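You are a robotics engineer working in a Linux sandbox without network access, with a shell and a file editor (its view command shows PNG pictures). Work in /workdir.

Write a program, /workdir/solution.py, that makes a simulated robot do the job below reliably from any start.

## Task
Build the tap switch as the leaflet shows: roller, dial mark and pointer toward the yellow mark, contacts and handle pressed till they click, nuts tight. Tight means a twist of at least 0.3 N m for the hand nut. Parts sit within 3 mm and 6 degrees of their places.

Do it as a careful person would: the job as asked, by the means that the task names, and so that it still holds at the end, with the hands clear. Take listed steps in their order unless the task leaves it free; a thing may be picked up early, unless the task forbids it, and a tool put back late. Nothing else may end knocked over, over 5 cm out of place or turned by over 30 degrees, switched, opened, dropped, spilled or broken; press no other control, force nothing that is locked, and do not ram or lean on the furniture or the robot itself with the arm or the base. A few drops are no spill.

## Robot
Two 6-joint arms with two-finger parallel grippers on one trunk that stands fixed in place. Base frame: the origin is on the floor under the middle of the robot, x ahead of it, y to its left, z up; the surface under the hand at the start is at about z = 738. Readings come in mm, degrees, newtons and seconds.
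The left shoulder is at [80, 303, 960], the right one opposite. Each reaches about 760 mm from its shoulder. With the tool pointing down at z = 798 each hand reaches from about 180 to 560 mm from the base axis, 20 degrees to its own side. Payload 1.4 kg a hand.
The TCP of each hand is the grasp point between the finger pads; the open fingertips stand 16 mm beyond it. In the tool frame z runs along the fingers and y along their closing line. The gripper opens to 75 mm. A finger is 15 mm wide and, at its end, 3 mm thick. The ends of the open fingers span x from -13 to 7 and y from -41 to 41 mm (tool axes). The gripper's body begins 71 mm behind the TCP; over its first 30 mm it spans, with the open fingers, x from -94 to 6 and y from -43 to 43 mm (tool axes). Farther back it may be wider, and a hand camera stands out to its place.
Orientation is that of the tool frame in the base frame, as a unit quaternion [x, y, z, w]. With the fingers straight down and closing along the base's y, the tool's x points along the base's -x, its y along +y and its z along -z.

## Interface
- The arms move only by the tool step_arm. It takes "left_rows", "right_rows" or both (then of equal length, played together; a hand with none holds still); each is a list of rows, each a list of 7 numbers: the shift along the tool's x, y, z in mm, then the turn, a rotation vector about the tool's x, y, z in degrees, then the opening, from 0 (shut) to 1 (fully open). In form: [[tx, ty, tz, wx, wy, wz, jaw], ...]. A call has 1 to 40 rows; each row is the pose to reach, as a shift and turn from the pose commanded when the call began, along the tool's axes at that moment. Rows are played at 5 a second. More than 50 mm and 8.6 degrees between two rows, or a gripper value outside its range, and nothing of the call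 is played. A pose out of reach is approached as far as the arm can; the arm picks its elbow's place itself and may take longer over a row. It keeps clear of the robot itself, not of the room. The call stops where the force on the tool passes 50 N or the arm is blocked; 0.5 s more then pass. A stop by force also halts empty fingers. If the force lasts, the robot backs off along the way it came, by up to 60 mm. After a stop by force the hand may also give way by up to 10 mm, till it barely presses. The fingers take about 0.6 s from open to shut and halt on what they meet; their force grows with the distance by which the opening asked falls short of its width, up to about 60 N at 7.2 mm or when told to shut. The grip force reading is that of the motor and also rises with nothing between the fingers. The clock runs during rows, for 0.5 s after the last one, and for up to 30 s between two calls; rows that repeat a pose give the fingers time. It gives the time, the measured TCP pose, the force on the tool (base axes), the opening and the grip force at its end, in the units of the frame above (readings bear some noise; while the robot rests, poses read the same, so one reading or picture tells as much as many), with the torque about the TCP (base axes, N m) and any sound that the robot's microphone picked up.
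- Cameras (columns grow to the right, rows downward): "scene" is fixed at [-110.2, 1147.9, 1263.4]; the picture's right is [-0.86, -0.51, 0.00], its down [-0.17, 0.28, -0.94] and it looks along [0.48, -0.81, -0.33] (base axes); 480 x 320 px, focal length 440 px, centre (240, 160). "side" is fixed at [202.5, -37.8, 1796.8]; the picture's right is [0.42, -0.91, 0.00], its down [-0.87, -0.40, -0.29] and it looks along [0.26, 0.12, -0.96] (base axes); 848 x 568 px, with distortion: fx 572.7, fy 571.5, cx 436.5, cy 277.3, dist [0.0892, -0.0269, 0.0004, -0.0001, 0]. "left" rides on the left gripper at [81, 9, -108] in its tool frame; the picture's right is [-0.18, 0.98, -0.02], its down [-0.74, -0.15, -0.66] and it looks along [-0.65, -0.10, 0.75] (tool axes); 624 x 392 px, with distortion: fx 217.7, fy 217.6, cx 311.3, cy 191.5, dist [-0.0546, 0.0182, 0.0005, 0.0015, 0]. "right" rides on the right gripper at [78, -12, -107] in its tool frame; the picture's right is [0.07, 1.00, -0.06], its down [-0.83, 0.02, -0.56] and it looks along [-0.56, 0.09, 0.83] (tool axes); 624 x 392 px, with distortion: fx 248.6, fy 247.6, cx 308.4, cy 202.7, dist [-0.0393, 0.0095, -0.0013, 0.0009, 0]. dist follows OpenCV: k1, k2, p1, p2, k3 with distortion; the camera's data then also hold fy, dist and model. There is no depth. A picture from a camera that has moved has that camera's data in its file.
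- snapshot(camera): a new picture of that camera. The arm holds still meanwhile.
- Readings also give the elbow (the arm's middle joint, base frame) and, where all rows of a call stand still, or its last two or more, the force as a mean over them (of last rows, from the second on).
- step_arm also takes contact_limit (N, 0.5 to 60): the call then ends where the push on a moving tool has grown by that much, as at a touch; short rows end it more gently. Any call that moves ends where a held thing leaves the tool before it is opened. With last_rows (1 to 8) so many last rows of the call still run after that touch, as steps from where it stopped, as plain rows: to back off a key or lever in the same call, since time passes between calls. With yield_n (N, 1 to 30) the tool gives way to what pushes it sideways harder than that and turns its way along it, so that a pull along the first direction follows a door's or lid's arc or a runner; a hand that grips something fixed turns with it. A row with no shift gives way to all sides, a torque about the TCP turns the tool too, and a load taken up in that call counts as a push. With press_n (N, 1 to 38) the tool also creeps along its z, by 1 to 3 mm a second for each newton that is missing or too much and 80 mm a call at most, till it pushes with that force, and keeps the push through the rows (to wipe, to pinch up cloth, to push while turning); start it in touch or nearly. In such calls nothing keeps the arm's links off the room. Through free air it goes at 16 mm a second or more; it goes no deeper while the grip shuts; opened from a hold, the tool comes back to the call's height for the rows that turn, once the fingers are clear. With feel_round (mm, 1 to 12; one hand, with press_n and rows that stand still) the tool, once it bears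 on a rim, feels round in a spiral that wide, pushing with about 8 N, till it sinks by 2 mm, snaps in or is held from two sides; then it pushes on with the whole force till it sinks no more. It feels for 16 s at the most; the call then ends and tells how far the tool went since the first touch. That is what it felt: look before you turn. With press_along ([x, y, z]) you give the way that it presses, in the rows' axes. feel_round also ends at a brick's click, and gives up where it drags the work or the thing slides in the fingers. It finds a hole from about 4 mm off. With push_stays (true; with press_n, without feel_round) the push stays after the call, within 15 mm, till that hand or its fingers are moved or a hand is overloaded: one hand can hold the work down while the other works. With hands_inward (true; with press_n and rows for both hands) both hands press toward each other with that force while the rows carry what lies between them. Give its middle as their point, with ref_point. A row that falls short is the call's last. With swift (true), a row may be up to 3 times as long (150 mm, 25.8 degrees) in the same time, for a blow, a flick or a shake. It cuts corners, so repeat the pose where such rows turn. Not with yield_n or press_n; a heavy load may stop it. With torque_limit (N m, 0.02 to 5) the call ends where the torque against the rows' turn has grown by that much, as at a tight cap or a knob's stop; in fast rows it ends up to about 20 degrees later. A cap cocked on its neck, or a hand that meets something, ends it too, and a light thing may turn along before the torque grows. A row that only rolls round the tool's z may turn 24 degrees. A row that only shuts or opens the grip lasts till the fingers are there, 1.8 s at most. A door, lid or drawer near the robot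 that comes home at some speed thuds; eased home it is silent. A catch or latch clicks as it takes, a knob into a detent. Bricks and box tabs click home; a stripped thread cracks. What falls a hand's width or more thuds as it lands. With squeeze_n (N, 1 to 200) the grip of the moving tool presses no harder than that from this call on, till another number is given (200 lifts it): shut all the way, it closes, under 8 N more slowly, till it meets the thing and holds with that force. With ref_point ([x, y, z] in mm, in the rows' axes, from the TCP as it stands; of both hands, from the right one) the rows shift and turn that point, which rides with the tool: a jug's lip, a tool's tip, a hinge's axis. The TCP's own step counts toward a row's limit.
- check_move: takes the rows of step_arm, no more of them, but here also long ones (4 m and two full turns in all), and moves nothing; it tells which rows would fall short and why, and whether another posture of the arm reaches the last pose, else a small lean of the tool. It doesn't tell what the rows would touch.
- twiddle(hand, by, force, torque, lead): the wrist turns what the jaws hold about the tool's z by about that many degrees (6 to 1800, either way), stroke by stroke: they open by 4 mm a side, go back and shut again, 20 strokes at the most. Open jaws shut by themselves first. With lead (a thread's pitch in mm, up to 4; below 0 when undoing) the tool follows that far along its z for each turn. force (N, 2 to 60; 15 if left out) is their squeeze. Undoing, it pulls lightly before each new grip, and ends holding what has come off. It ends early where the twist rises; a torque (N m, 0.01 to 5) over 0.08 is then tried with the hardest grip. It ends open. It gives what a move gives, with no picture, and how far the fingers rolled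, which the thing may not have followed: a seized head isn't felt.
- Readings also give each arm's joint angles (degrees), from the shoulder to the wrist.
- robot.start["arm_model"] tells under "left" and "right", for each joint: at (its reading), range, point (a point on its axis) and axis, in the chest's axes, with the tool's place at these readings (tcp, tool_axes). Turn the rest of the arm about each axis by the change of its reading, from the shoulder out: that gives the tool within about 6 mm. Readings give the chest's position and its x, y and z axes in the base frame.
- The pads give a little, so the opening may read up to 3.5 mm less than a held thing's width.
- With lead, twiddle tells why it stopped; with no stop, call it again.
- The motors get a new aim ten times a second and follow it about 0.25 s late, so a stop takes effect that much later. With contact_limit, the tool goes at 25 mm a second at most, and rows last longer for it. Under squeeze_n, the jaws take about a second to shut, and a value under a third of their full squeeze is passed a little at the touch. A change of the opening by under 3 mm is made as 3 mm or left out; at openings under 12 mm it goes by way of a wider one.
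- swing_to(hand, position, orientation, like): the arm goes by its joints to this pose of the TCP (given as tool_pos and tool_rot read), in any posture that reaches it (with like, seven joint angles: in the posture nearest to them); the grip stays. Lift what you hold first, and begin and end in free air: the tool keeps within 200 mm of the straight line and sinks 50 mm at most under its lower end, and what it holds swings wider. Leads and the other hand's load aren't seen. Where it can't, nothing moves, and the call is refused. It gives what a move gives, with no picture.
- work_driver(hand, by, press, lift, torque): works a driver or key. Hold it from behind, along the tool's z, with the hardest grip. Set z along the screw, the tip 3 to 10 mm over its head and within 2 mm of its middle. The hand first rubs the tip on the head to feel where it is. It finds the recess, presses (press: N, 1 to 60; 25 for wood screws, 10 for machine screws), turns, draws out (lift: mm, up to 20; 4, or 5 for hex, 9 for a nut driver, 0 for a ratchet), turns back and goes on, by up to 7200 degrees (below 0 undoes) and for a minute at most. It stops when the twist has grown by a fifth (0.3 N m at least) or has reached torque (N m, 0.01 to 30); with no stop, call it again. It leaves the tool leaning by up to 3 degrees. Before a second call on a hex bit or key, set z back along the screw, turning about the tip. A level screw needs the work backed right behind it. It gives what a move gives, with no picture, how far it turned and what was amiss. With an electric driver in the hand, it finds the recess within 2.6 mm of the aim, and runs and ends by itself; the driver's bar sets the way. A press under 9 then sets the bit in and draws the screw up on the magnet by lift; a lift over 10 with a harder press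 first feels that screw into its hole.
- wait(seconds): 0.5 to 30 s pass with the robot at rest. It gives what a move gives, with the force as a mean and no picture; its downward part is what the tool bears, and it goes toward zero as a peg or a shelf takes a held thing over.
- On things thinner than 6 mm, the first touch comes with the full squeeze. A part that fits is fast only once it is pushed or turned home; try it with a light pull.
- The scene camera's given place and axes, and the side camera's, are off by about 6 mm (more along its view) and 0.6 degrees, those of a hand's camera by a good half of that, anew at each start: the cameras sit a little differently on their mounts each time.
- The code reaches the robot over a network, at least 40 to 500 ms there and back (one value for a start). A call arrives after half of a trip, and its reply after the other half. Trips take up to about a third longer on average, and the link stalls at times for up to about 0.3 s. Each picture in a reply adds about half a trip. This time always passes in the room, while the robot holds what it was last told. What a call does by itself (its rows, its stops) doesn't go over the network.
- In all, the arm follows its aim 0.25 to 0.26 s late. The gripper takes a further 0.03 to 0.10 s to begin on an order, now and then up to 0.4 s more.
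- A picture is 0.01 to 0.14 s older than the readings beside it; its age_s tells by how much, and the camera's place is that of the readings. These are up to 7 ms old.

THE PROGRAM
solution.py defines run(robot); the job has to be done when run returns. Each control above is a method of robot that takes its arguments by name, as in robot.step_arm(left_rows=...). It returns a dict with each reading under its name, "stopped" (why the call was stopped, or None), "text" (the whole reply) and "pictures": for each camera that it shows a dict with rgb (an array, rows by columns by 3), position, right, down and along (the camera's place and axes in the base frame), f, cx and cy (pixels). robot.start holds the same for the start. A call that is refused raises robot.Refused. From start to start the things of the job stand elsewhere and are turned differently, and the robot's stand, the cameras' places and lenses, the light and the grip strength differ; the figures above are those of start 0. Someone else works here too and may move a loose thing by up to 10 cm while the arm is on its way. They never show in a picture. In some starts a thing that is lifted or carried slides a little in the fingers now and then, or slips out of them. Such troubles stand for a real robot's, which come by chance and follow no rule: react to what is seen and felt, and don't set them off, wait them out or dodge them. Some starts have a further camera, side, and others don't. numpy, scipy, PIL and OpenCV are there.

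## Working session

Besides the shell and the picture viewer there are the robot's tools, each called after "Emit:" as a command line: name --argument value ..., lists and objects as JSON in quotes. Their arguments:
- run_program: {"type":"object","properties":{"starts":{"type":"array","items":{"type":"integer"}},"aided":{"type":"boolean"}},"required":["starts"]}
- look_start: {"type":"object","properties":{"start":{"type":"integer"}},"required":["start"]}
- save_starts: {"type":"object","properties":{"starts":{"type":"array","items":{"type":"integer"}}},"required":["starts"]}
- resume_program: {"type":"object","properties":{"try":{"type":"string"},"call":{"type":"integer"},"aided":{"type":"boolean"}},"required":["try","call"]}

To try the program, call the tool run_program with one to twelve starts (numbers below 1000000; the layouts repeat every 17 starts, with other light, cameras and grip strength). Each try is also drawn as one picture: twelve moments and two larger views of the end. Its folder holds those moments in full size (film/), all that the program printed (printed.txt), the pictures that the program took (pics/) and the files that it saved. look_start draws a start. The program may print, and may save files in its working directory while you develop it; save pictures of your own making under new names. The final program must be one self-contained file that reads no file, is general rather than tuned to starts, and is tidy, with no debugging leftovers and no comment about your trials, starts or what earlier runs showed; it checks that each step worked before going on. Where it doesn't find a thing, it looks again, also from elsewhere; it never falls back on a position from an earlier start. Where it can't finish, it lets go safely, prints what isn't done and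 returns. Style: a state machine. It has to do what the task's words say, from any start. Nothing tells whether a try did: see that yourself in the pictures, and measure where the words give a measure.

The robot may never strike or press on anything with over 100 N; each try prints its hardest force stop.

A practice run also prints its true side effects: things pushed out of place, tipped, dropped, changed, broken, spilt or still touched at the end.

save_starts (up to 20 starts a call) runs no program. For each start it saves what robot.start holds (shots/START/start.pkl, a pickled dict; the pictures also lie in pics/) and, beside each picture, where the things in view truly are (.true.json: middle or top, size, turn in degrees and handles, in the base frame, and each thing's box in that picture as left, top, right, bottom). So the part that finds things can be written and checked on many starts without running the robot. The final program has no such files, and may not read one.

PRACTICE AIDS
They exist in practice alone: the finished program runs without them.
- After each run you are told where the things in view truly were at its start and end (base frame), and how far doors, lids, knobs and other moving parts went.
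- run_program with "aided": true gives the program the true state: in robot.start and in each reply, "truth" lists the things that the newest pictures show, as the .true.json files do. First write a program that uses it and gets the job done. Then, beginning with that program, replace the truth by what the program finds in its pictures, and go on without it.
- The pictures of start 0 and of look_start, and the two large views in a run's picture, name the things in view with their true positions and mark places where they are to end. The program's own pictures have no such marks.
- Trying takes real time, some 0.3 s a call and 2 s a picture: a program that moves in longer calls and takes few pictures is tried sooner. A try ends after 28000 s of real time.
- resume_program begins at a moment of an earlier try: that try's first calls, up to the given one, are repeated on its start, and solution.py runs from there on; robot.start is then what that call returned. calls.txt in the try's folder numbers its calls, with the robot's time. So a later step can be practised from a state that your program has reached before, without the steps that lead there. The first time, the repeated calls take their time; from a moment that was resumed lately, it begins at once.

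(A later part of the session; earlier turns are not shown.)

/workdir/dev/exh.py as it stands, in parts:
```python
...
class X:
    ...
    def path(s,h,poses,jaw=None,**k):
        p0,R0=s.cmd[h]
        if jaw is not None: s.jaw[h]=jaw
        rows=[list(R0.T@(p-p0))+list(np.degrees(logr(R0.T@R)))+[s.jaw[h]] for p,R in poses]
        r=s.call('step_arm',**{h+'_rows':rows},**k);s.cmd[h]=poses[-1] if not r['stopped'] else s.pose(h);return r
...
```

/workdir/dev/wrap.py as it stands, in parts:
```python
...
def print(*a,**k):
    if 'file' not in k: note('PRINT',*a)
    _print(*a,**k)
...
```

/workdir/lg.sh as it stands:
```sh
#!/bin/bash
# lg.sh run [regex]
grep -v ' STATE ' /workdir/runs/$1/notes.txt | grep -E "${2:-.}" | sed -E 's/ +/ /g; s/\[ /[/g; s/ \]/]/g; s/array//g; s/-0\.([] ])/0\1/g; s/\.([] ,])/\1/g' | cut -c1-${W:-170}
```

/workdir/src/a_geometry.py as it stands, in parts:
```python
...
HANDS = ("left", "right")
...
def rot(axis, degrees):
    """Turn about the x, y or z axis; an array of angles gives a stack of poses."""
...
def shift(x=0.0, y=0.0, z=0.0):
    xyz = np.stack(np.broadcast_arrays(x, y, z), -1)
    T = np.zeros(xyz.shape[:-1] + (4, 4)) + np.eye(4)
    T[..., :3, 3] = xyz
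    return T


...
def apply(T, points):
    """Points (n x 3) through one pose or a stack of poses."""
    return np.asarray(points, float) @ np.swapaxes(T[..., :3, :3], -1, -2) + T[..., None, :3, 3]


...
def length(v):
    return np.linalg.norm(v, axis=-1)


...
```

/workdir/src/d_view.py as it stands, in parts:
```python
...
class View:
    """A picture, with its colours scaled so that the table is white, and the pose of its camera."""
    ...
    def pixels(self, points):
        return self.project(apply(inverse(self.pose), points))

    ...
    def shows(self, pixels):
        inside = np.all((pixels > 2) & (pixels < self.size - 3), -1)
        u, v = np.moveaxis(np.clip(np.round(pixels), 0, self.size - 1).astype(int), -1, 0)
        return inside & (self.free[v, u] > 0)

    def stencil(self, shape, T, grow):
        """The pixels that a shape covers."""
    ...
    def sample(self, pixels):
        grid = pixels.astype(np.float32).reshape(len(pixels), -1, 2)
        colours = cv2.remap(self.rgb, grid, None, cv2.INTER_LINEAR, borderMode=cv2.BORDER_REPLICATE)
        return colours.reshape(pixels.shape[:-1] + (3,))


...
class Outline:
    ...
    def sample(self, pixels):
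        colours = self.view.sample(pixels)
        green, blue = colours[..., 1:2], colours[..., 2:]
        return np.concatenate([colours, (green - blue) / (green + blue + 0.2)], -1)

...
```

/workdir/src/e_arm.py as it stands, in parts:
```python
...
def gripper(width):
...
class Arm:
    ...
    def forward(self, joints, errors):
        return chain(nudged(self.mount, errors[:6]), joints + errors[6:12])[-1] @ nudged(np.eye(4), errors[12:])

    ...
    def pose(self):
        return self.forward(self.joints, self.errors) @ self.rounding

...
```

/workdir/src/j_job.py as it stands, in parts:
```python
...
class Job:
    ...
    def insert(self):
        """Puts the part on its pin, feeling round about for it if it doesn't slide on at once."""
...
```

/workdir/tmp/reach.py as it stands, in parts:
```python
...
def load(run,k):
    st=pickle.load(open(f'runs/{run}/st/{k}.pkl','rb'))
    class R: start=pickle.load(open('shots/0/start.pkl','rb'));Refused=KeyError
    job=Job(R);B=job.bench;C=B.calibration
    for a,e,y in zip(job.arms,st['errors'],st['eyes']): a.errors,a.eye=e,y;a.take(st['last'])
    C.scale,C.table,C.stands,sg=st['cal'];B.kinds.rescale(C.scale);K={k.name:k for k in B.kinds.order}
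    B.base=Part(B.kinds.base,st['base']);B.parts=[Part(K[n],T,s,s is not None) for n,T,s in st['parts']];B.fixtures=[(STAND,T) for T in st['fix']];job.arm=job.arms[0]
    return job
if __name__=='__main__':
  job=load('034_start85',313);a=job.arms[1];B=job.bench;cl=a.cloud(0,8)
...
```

View /workdir/tmp/a.png

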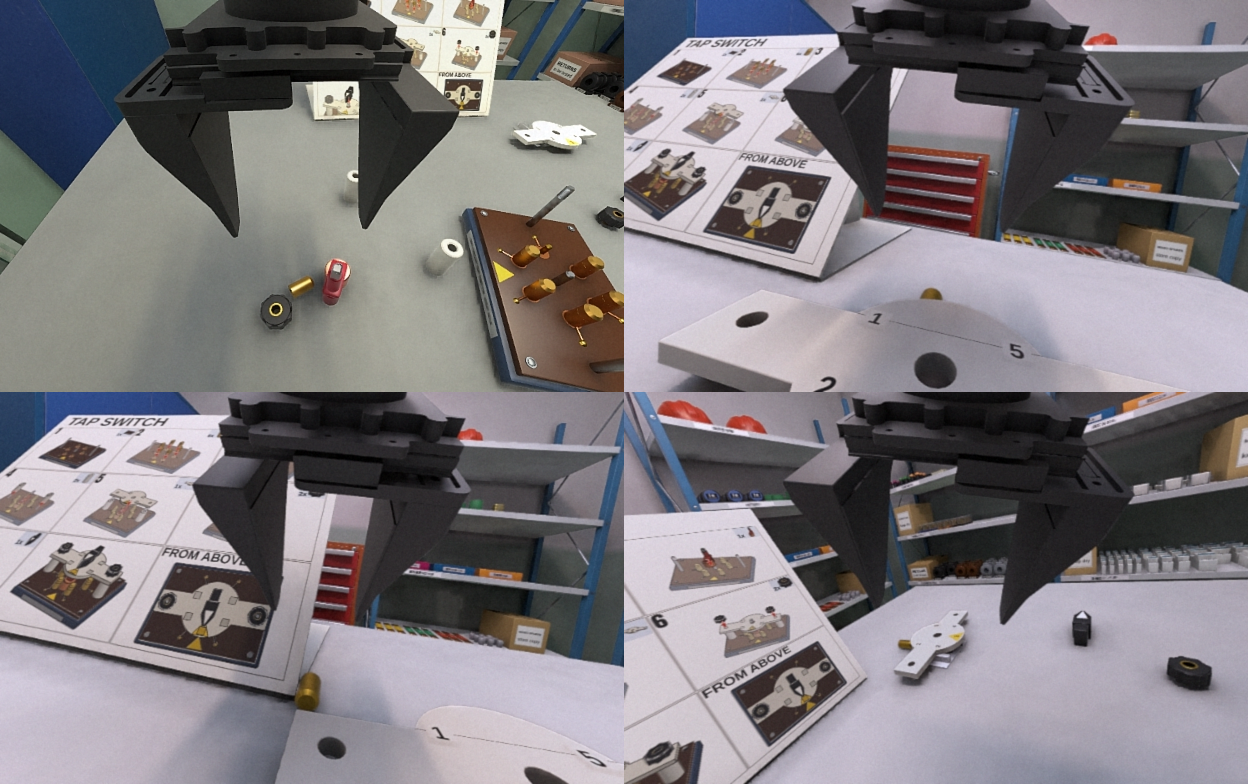

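```bash
cd /workdir && grep -E "^(289|29[0-6]) " runs/036_start136/texts.txt | cut -c1-230; W=150 ./lg.sh 036_start136 'contact (Move|Nudge)' | tail -4; python3 - <<'EOF'
import pickle,numpy as np
np.set_printoptions(precision=2,suppress=True)
d=pickle.load(open('/workdir/runs/036_start136/lk/290.pkl','rb'));print(d['tool'],d['joints'],d['pose'][:3,3])
EOF
grep -h " down " runs/036*/notes.txt | awk '{gsub(/[][]/," "); if ($6>4 || $6<-4) print}' | head -20; cat src/d_view.py
```

```text
289 644.3 step_arm {'right_rows': 19} [669.3, -112.7, 807.5] 48.5 [-1.9, -0.4, 0.3]   {}
291 647.0 step_arm {'right_rows': 7} [681.8, -110.6, 767.3] 28.5 [-4.3, -1.6, 4.2]   {}
292 647.9 step_arm {'right_rows': 1} [684.0, -110.4, 766.9] 28.5 [-4.8, -2.3, 4.8]   {}
293 648.8 step_arm {'right_rows': 1} [686.1, -108.5, 766.7] 28.5 [0.1, -0.1, 5.8]   {}
294 650.8 step_arm {'right_rows': 2, 'squeeze_n': 35} [673.3, -109.5, 748.0] 0.0 [-4.8, -1.5, 4.3]   {}
295 652.2 step_arm {'right_rows': 2} [673.2, -106.3, 748.0] 13.9 [-3.2, -0.5, 2.8]   {}
296 653.8 step_arm {'right_rows': 4} [673.2, -105.4, 792.3] 14.0 [2.3, 1.1, -0.9]   {}
258 569s left contact Move 0.1 88.8 100.0 [272.1 140.1 739.1] [3.1 1.9 0 0 0 6.7] [ov45]
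274 607s right contact Nudge 10.0 90.4 100.0 [787.2 -178.7 744.6] [-2.5 2.2 0 0 -0.2 2.4] [ov48]
282 625s right contact Nudge 6.9 90.4 100.0 [730.5 -158.3 746.4] [-0.4 -1 0 0 0 -0.2] [ov49]
290 644s right contact Move 1.7 80.2 89.6 [708.5 -112.6 746.4] [3.4 -1 0 0 -0.2 -0.6] [ov50]
[[  -0.71   -0.08    0.7   679.5 ]
 [  -0.06    1.      0.06 -113.07]
 [  -0.7     0.     -0.71  814.5 ]
 [   0.      0.      0.      1.  ]] [ 19.   67.7  46.2  25.  -10.   10.6] [ 548.43 -129.35  828.86]
291 647s down   8.3  2.9 20.5  0.5 -2.4 -0.  


# ---------------------------------------------------------------- pictures

class View:
    """A picture, with its colours scaled so that the table is white, and the pose of its camera."""

    def __init__(self, picture):
        self.rgb = picture["rgb"].astype(np.float32)
        self.size = np.array(self.rgb.shape[1::-1])
        self.focal = np.array([picture["f"], picture.get("fy", picture["f"])])
        self.centre = np.array([picture["cx"], picture["cy"]]) - 0.5
        self.dist = np.array(picture.get("dist", np.zeros(5)), float)
        axes = np.array([picture["right"], picture["down"], picture["along"]]).T
        self.pose = pose(picture["position"], Rotation.from_matrix(axes).as_matrix())
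        self.free = np.ones(self.rgb.shape[:2], np.uint8)

    def project(self, points):
        """Pixels of points in the camera's frame."""
        depth = np.maximum(points[..., 2], 0.4 * length(points[..., :2]) + 1e-6)
        x, y = points[..., 0] / depth, points[..., 1] / depth
        k1, k2, p1, p2, k3 = self.dist
        r = np.minimum(x * x + y * y, 0.3 * length(self.size / self.focal) ** 2)  # the model ends at the corners
        gain = 1 + r * (k1 + r * (k2 + r * k3))
        bent = [x * gain + 2 * p1 * x * y + p2 * (r + 2 * x * x), y * gain + p1 * (r + 2 * y * y) + 2 * p2 * x * y]
        return np.stack(bent, -1) * self.focal + self.centre

    def pixels(self, points):
        return self.project(apply(inverse(self.pose), points))

    def on_level(self, pixels, z):
        """Where the rays of the pixels meet the level z."""
        ideal = (np.asarray(pixels, float).reshape(-1, 1, 2) - self.centre) / self.focal
        rays = flat(cv2.undistortPoints(ideal, np.eye(3), self.dist)[:, 0], 1) @ self.pose[:3, :3].T
        return self.pose[:3, 3] + rays * ((z - self.pose[2, 3]) / np.minimum(rays[:, 2], -1e-3))[:, None]

    def shows(self, pixels):
        inside = np.all((pixels > 2) & (pixels < self.size - 3), -1)
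        u, v = np.moveaxis(np.clip(np.round(pixels), 0, self.size - 1).astype(int), -1, 0)
        return inside & (self.free[v, u] > 0)

    def stencil(self, shape, T, grow):
        """The pixels that a shape covers."""
        mask, T = np.zeros_like(self.free), inverse(self.pose) @ T
        eye = inverse(T)[:3, 3]
        for solid in shape.solids:
            if point(T, solid.middle)[2] > 0:
                outline = self.project(apply(T, along_loop(solid.silhouette(eye), 2.0)[0]))
                cv2.fillPoly(mask, [np.round(outline).astype(np.int32)], 1)
        return cv2.dilate(mask, cv2.getStructuringElement(cv2.MORPH_ELLIPSE, (2 * grow + 1,) * 2))

    def balance(self, table):
        grid = np.mgrid[4:self.size[0]:8, 4:self.size[1]:8].reshape(2, -1).T
        grid = grid[self.shows(grid)]
        x, y, _ = self.on_level(grid, table).T
        on_table = (x > 200) & (x < 680) & (abs(y) < 470)
        grid = grid[on_table] if on_table.sum() > 50 else grid
        colours = self.rgb[grid[:, 1], grid[:, 0]]
        order = np.argsort(colours.min(1))
        self.rgb /= np.maximum(np.median(colours[order[len(order) // 2:len(order) * 9 // 10]], 0), 20)

    def sample(self, pixels):
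        grid = pixels.astype(np.float32).reshape(len(pixels), -1, 2)
        colours = cv2.remap(self.rgb, grid, None, cv2.INTER_LINEAR, borderMode=cv2.BORDER_REPLICATE)
        return colours.reshape(pixels.shape[:-1] + (3,))


# How clearly (0 to 1) colours stand out from the table in one way or another.

def warm(colours):
    return np.clip(5 * (colours[..., 0] - colours[..., 2]) / (colours[..., 0] + 0.15) - 0.8, 0, 1)


def dark(colours):
    return np.clip(3 * (0.68 - colours.max(-1)), 0, 1) * (1 - warm(colours))


def dim(colours):
    return np.clip(2 * (1.1 - colours.max(-1)), 0, 1)


def warm_or_dark(colours):
    return warm(colours) + dark(colours)


class Outline:
    """The contours of a shape as they should appear in a view, less what the screens (shape, pose) hide."""

    def __init__(self, view, shape, T, screens=(), most=1000, spacing=2.5):
        self.view = view
        eye = point(inverse(T), view.pose[:3, 3])
        points, tangents, tones = shape.contours(eye, spacing * length(eye - shape.middle) / view.focal[0])
        seen = view.shows(view.pixels(apply(T, points)))
        for screen, S in screens:
            back = inverse(S)
            seen[seen] = ~screen.hides(apply(back @ T, points[seen]), point(back, view.pose[:3, 3]), 1.2)
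        self.share, seen = seen.sum() / max(len(seen), 1), np.flatnonzero(seen)[::1 + seen.sum() // most]
        self.points, self.tangents, self.tones = points[seen], tangents[seen], tones[seen]
        self.place(T)

    def place(self, T):
        self.pixels = self.view.pixels(apply(T, self.points))
        self.ways = unit(self.view.pixels(apply(T, self.points + 0.1 * self.tangents)) - self.pixels)
        self.normals = self.ways[:, ::-1] * [-1, 1]

    def sample(self, pixels):
        colours = self.view.sample(pixels)
        green, blue = colours[..., 1:2], colours[..., 2:]
        return np.concatenate([colours, (green - blue) / (green + blue + 0.2)], -1)

    def contrast(self, steps):
        """Steps of colour from outside to inside (... x points x 4), measured by each point's tone."""
        return np.where(self.tones == ANY, 0.6 * length(steps[..., :3]), (steps * TONES[self.tones]).sum(-1))

    def edges(self, reach):
        """For each point, how far outward its edge lies in the picture and how clear it is (0 to 1)."""
        steps = np.arange(-reach - 1.5, reach + 1.6, 0.5)
        line = self.pixels + steps[:, None, None] * self.normals
        colours = self.sample(line + 0.8 * self.ways) + self.sample(line - 0.8 * self.ways)
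        drop = self.contrast((colours[:-4] + colours[1:-3] - colours[3:-1] - colours[4:]) / 3).T
        before, at, after = drop[:, :-2], drop[:, 1:-1], drop[:, 2:]
        steps = steps[3:-3]
        peaks = np.where((at >= before) & (at > after), np.maximum(at, 0), 0)
        best = np.argmax(np.sqrt(peaks) * np.exp(-0.5 * (steps / reach) ** 2), 1)
        before, at, after, peak = (a[np.arange(len(best)), best] for a in (before, at, after, peaks))
        fine = np.clip(0.25 * (before - after) / np.minimum(before - 2 * at + after, -1e-6), -0.25, 0.25)
        return steps[best] + fine, peak ** 2 / (peak ** 2 + 0.05 ** 2)

    def slopes(self, spots):
        """The contrast across the contours and along them, with the points put on these pixels."""
        across, along = (self.contrast(self.sample(spots - 1.5 * d) - self.sample(spots + 1.5 * d))
                         for d in (self.normals, self.ways))
        return np.maximum(across, 0), abs(along)

    def best_slide(self, reach):
        """The slide across the picture with which the contours meet the most edges, and that share."""
        steps = np.arange(-reach, reach + 1, 1 if reach < 6 else 2)
        slides = np.stack(np.meshgrid(steps, steps), -1).reshape(-1, 2)
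        spots = self.pixels + slides[:, None]
        across, along = self.slopes(spots)
        scores = (across / (across + along + 0.06) * self.view.shows(spots)).mean(1)
        best = np.argmax(scores * (1 - 0.05 * (length(slides) / max(reach, 1)) ** 2))
        return slides[best], scores[best]


@dataclass
class Fit:
    pose: np.ndarray
    doubt: np.ndarray  # covariance of a nudge to the pose
    score: float = 0.0  # share of the visible contours that were found
    share: float = 0.0  # share of the contours that are visible
    rise: float = 0.0  # how far above its resting place the thing seems to be


def best_fit(fits):
    return max(fits, key=lambda found: found.score)


def spread(*deviations):
    return np.diag(np.square(deviations)).astype(float)


def fit(view, shape, T, doubt, screens=(), slide=0, reaches=None):
    """Nudges a pose, as far as the doubt allows, till the shape's contours lie on the picture's edges."""
    camera, reaches = inverse(view.pose), reaches or (10, 6) * bool(slide and shape.is_big) + (4, 2.5, 1.5)
    prior = np.eye(6 + len(TONES)) / 0.25 ** 2
    prior[:6, :6] = inverse(doubt)
    values = np.zeros(len(prior))  # the nudge, then the pixels by which each tone's contours swell

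    def rates(outline):
        moved = np.array([camera @ nudged(T, values[:6] + d) for d in 0.01 * np.eye(6)])
        return np.moveaxis(view.project(apply(moved, outline.points)) - outline.pixels, 0, -1) / 0.01

    for reach in (0,) * bool(slide) + reaches:
        outline = Outline(view, shape, nudged(T, values), screens, 1000 if reach else 150)
        if len(outline.points) < 8:
            return Fit(T, doubt)
        if not reach:
            A, b = rates(outline).reshape(-1, 6), np.tile(outline.best_slide(slide)[0], len(outline.points))
            values[:6] = np.linalg.solve(A.T @ A + prior[:6, :6] * len(b) / 8, A.T @ b)
        for _ in range(3 * bool(reach)):
            outline.place(nudged(T, values))
            offsets, clear = outline.edges(reach)
            offsets -= values[6 + outline.tones]
            A = np.column_stack([np.einsum("nk,nkv->nv", outline.normals, rates(outline)),
                                 np.eye(len(TONES))[outline.tones]])
            weights = clear / (1 + (offsets / (0.55 * reach)) ** 2) ** 2 / (0.6 * reach) ** 2
            covariance = inverse(A.T @ (A * weights[:, None]) + prior)
            values += covariance @ (A.T @ (weights * offsets) - prior @ values)
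    across, along = outline.slopes(outline.pixels + offsets[:, None] * outline.normals)
    score = np.mean(clear * (abs(offsets) < 1.1) * (along < 0.55 * across + 0.015))
    return Fit(nudged(T, values), covariance[:6, :6], float(score), outline.share)
```

```bash
cd /workdir && python3 - <<'EOF'
import json,glob
first=True
for s in range(1003,1020):
  s=s if s<=1016 else s-17
  got={}
  for f in glob.glob(f'shots/{s}/pics/*.true.json'):
    d=json.load(open(f)); d=d if isinstance(d,list) else d.get('things',d)
    for t in d:
      got.setdefault(t['name'],t)
  l=[t for n,t in got.items() if 'leaf' in n]
  if first: print(list(got),l);first=False
  print(s%17,[{k:v for k,v in t.items() if k not in('name','box')} for t in l])
EOF
```

```text
['tap switch base', 'rotor', 'spacer', 'dial plate', 'fixed contact', 'hand nut', 'pointer handle'] []
0 []
1 []
2 []
3 []
4 []
5 []
6 []
7 []
8 []
9 [{'centre': [769.0, -121.0, 855.0], 'size': [390.0, 179.0, 247.0], 'yaw': -95.0, 'tilt': 0, 'foot_top_z': [732.0, 978.0]}]
10 []
11 []
12 []
13 []
14 []
15 []
16 []
```

```bash
cd /workdir && python3 - <<'EOF'
import cv2,numpy as np,glob
ims=[]
for s in range(1000,1017):
    f=f'shots/{s}/pics/000_side.png'
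    fs=glob.glob(f'shots/{s}/pics/*side.png')
    if fs and len(ims)<6:
        im=cv2.resize(cv2.imread(fs[0]),(530,355));cv2.putText(im,str(s%17),(5,20),0,.7,(0,0,255),2);ims.append(im)
print(len(ims))
while len(ims)<6: ims.append(ims[0]*0)
cv2.imwrite('tmp/a.png',np.vstack([np.hstack(ims[:3]),np.hstack(ims[3:])]))
EOF
```

```text
6
```

View /workdir/tmp/a.png

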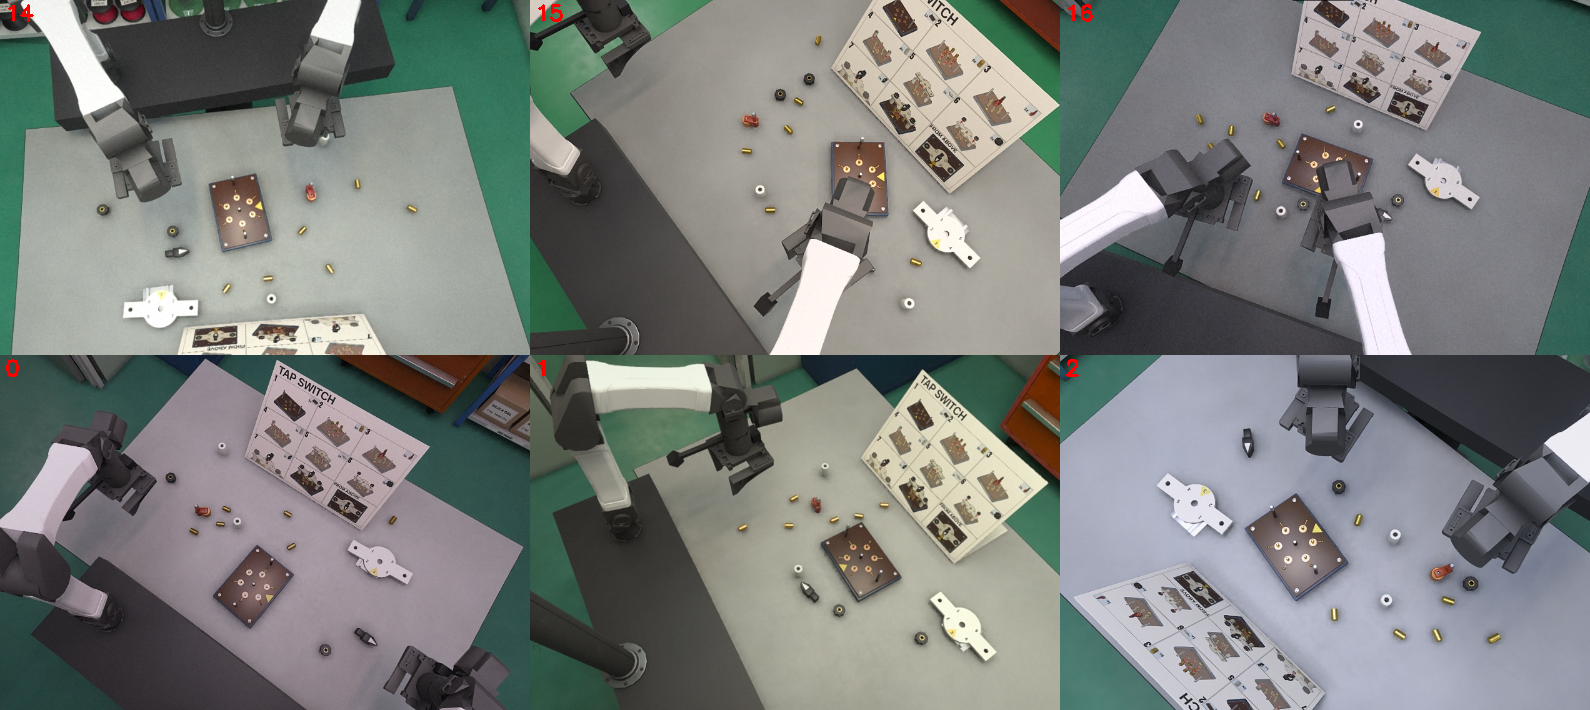

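```bash
cd /workdir && cat > tmp/leaf.py <<'EOF'
import sys;sys.path.insert(0,'tmp')
from reach import *
def views_of(run,upto=None):
    k=min(int(f.split('/')[-1][:-4]) for f in glob.glob(f'runs/{run}/st/*.pkl'));job=load(run,k);out=[]
    A=dict(zip(HANDS,job.arms))
    for n in sorted(int(f.split('/')[-1][:-4]) for f in glob.glob(f'runs/{run}/lk/*.pkl')):
        if n>(upto or k): break
        d=pickle.load(open(f'runs/{run}/lk/{n}.pkl','rb'));v=View.__new__(View);v.__dict__.update(d)
        if d['width']<60: continue
        v.rgb=cv2.imread(f'runs/{run}/lk/{n}.png')[:,:,::-1].astype(np.float32)/np.float32(d['white']);v.arm=A[d['hand']]
        v.free=np.ones(v.rgb.shape[:2],np.uint8)
        tool=v.arm.forward(v.joints,v.arm.errors)@v.rounding;v.pose=tool@v.arm.eye
        v.free=1-v.stencil(gripper(round(d['width'])),tool,2);out.append(v)
    return job,out
if __name__=='__main__':
    job,vs=views_of('036_start136')
    ims=[cv2.resize(np.clip(v.rgb*190,0,255).astype(np.uint8)[::-1,::-1,::-1],(312,196),interpolation=cv2.INTER_AREA) for v in vs]
    for i,im in enumerate(ims): cv2.putText(im,str(i),(5,20),0,.7,(0,0,255),2)
    ims+=[ims[0]*0]*(-len(ims)%5)
    cv2.imwrite('tmp/a.png',np.vstack([np.hstack(ims[i:i+5]) for i in range(0,len(ims),5)]))
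EOF
python3 tmp/leaf.py
```

```text
(no output)
```

View /workdir/tmp/a.png

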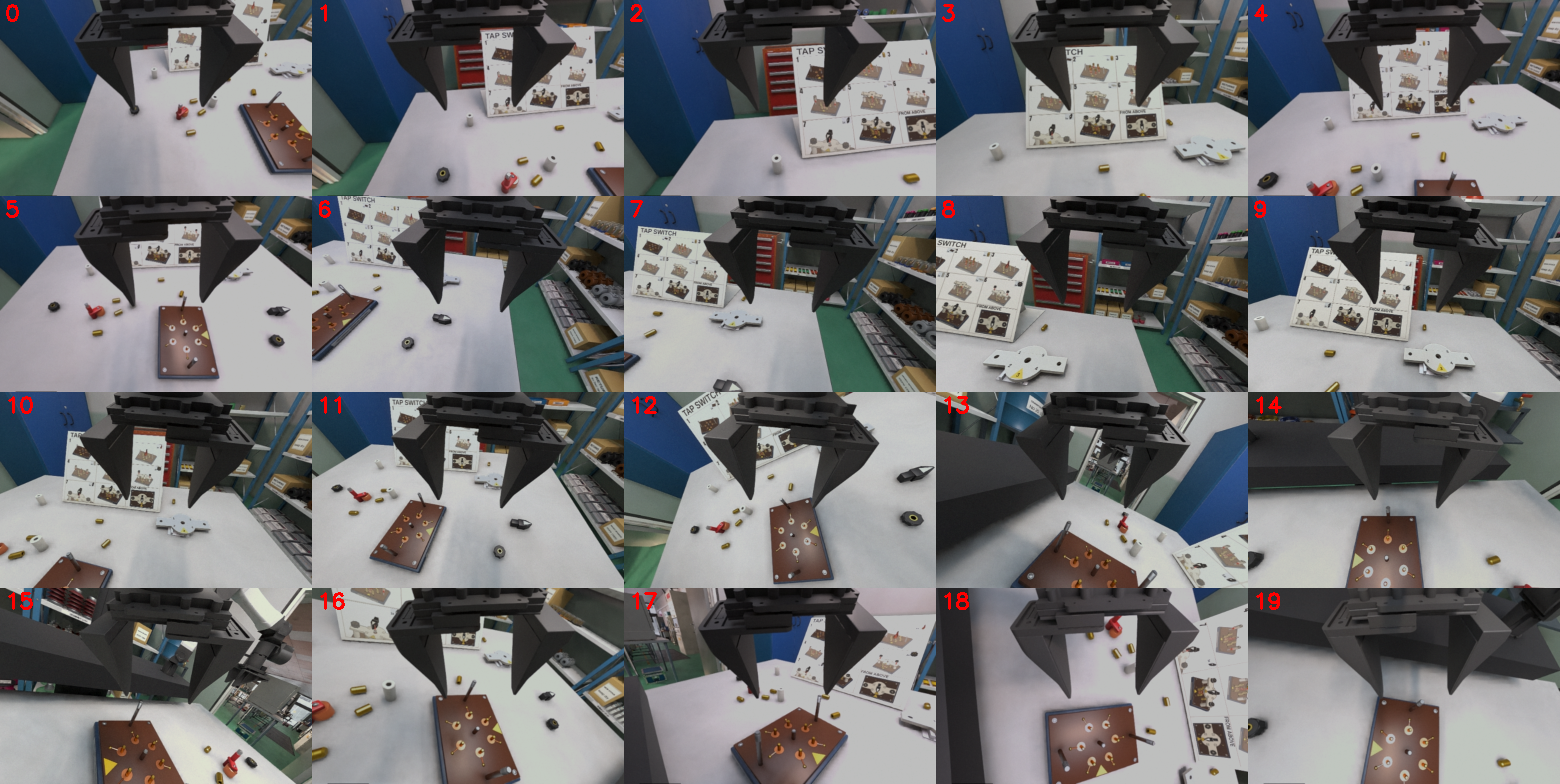

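```bash
cd /workdir && cat > tmp/leaf2.py <<'EOF'
import sys;sys.path.insert(0,'tmp')
from leaf import *
from scipy.optimize import minimize
def plane(job,p,step,y0=0,half=420):
    u,v=np.meshgrid(np.arange(-half,half,step),np.arange(330,-30,-step))
    T=shift(p[0],y0,job.bench.table)@rot('z',-90+p[1])@rot('x',p[2])
    return apply(T,np.stack([u,v,0*u],-1).reshape(-1,3)).reshape(u.shape+(3,))
def stack(vs,G):
    C=[];W=[]
    for v in vs:
        px=v.pixels(G);C.append(v.sample(px));W.append(v.shows(px)*(300/length(G-v.pose[:3,3]))**3)
    return np.array(C),np.array(W)
rows=[]
for run in ['036_start136','036_start104','036_start110','036_start108','036_start135','036_start105']:
    job,vs=views_of(run);vs=vs[:12]
    def cost(p,step=6,y0=0,half=420):
        G=plane(job,p,step,y0,half)[int(70/step):-int(30/step)];C,W=stack(vs,G);g=np.clip(C[...,1],0,.8);m=(g*W).sum(0)/(W.sum(0)+1e-6)
        return (np.minimum(abs(g-m),.15)*W).sum()/W.sum()
    best=min(((cost([x,a,60],8,y,170),x,a,y) for x in range(660,800,12) for a in (-10,-5,0,5,10) for y in (-150,-75,0,75,150,225)))
    p=minimize(cost,[best[1],best[2],60],args=(4,best[3],170),method='Nelder-Mead',options=dict(xatol=.2,fatol=1e-5,initial_simplex=np.array([best[1],best[2],60])+np.vstack([np.zeros(3),np.diag([6,3,3])]))).x
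    C,W=stack(vs,plane(job,p,1,best[3],300));im=(C*W[...,None]).sum(0)/(W.sum(0)[...,None]+1e-6)
    print(run,p,best[3],round(job.bench.calibration.scale,3));im=np.clip(im*190,0,255).astype(np.uint8)[:,:,::-1].copy();rows.append(im)
cv2.imwrite('tmp/a.png',np.vstack([np.hstack(rows[i:i+2]) for i in (0,2,4)]))
EOF
python3 tmp/leaf2.py
```

```text
036_start136 [696.2  -0.1  62.2] 150 1.074
036_start104 [712.   -6.4  60.1] 0 1.024
036_start110 [663.3   2.5  59.2] 225 0.932
036_start108 [718.4   2.7  60.5] -150 1.021
036_start135 [732.7  -4.7  60.4] -75 1.056
036_start105 [737.4   5.1  59.5] 225 0.967
```

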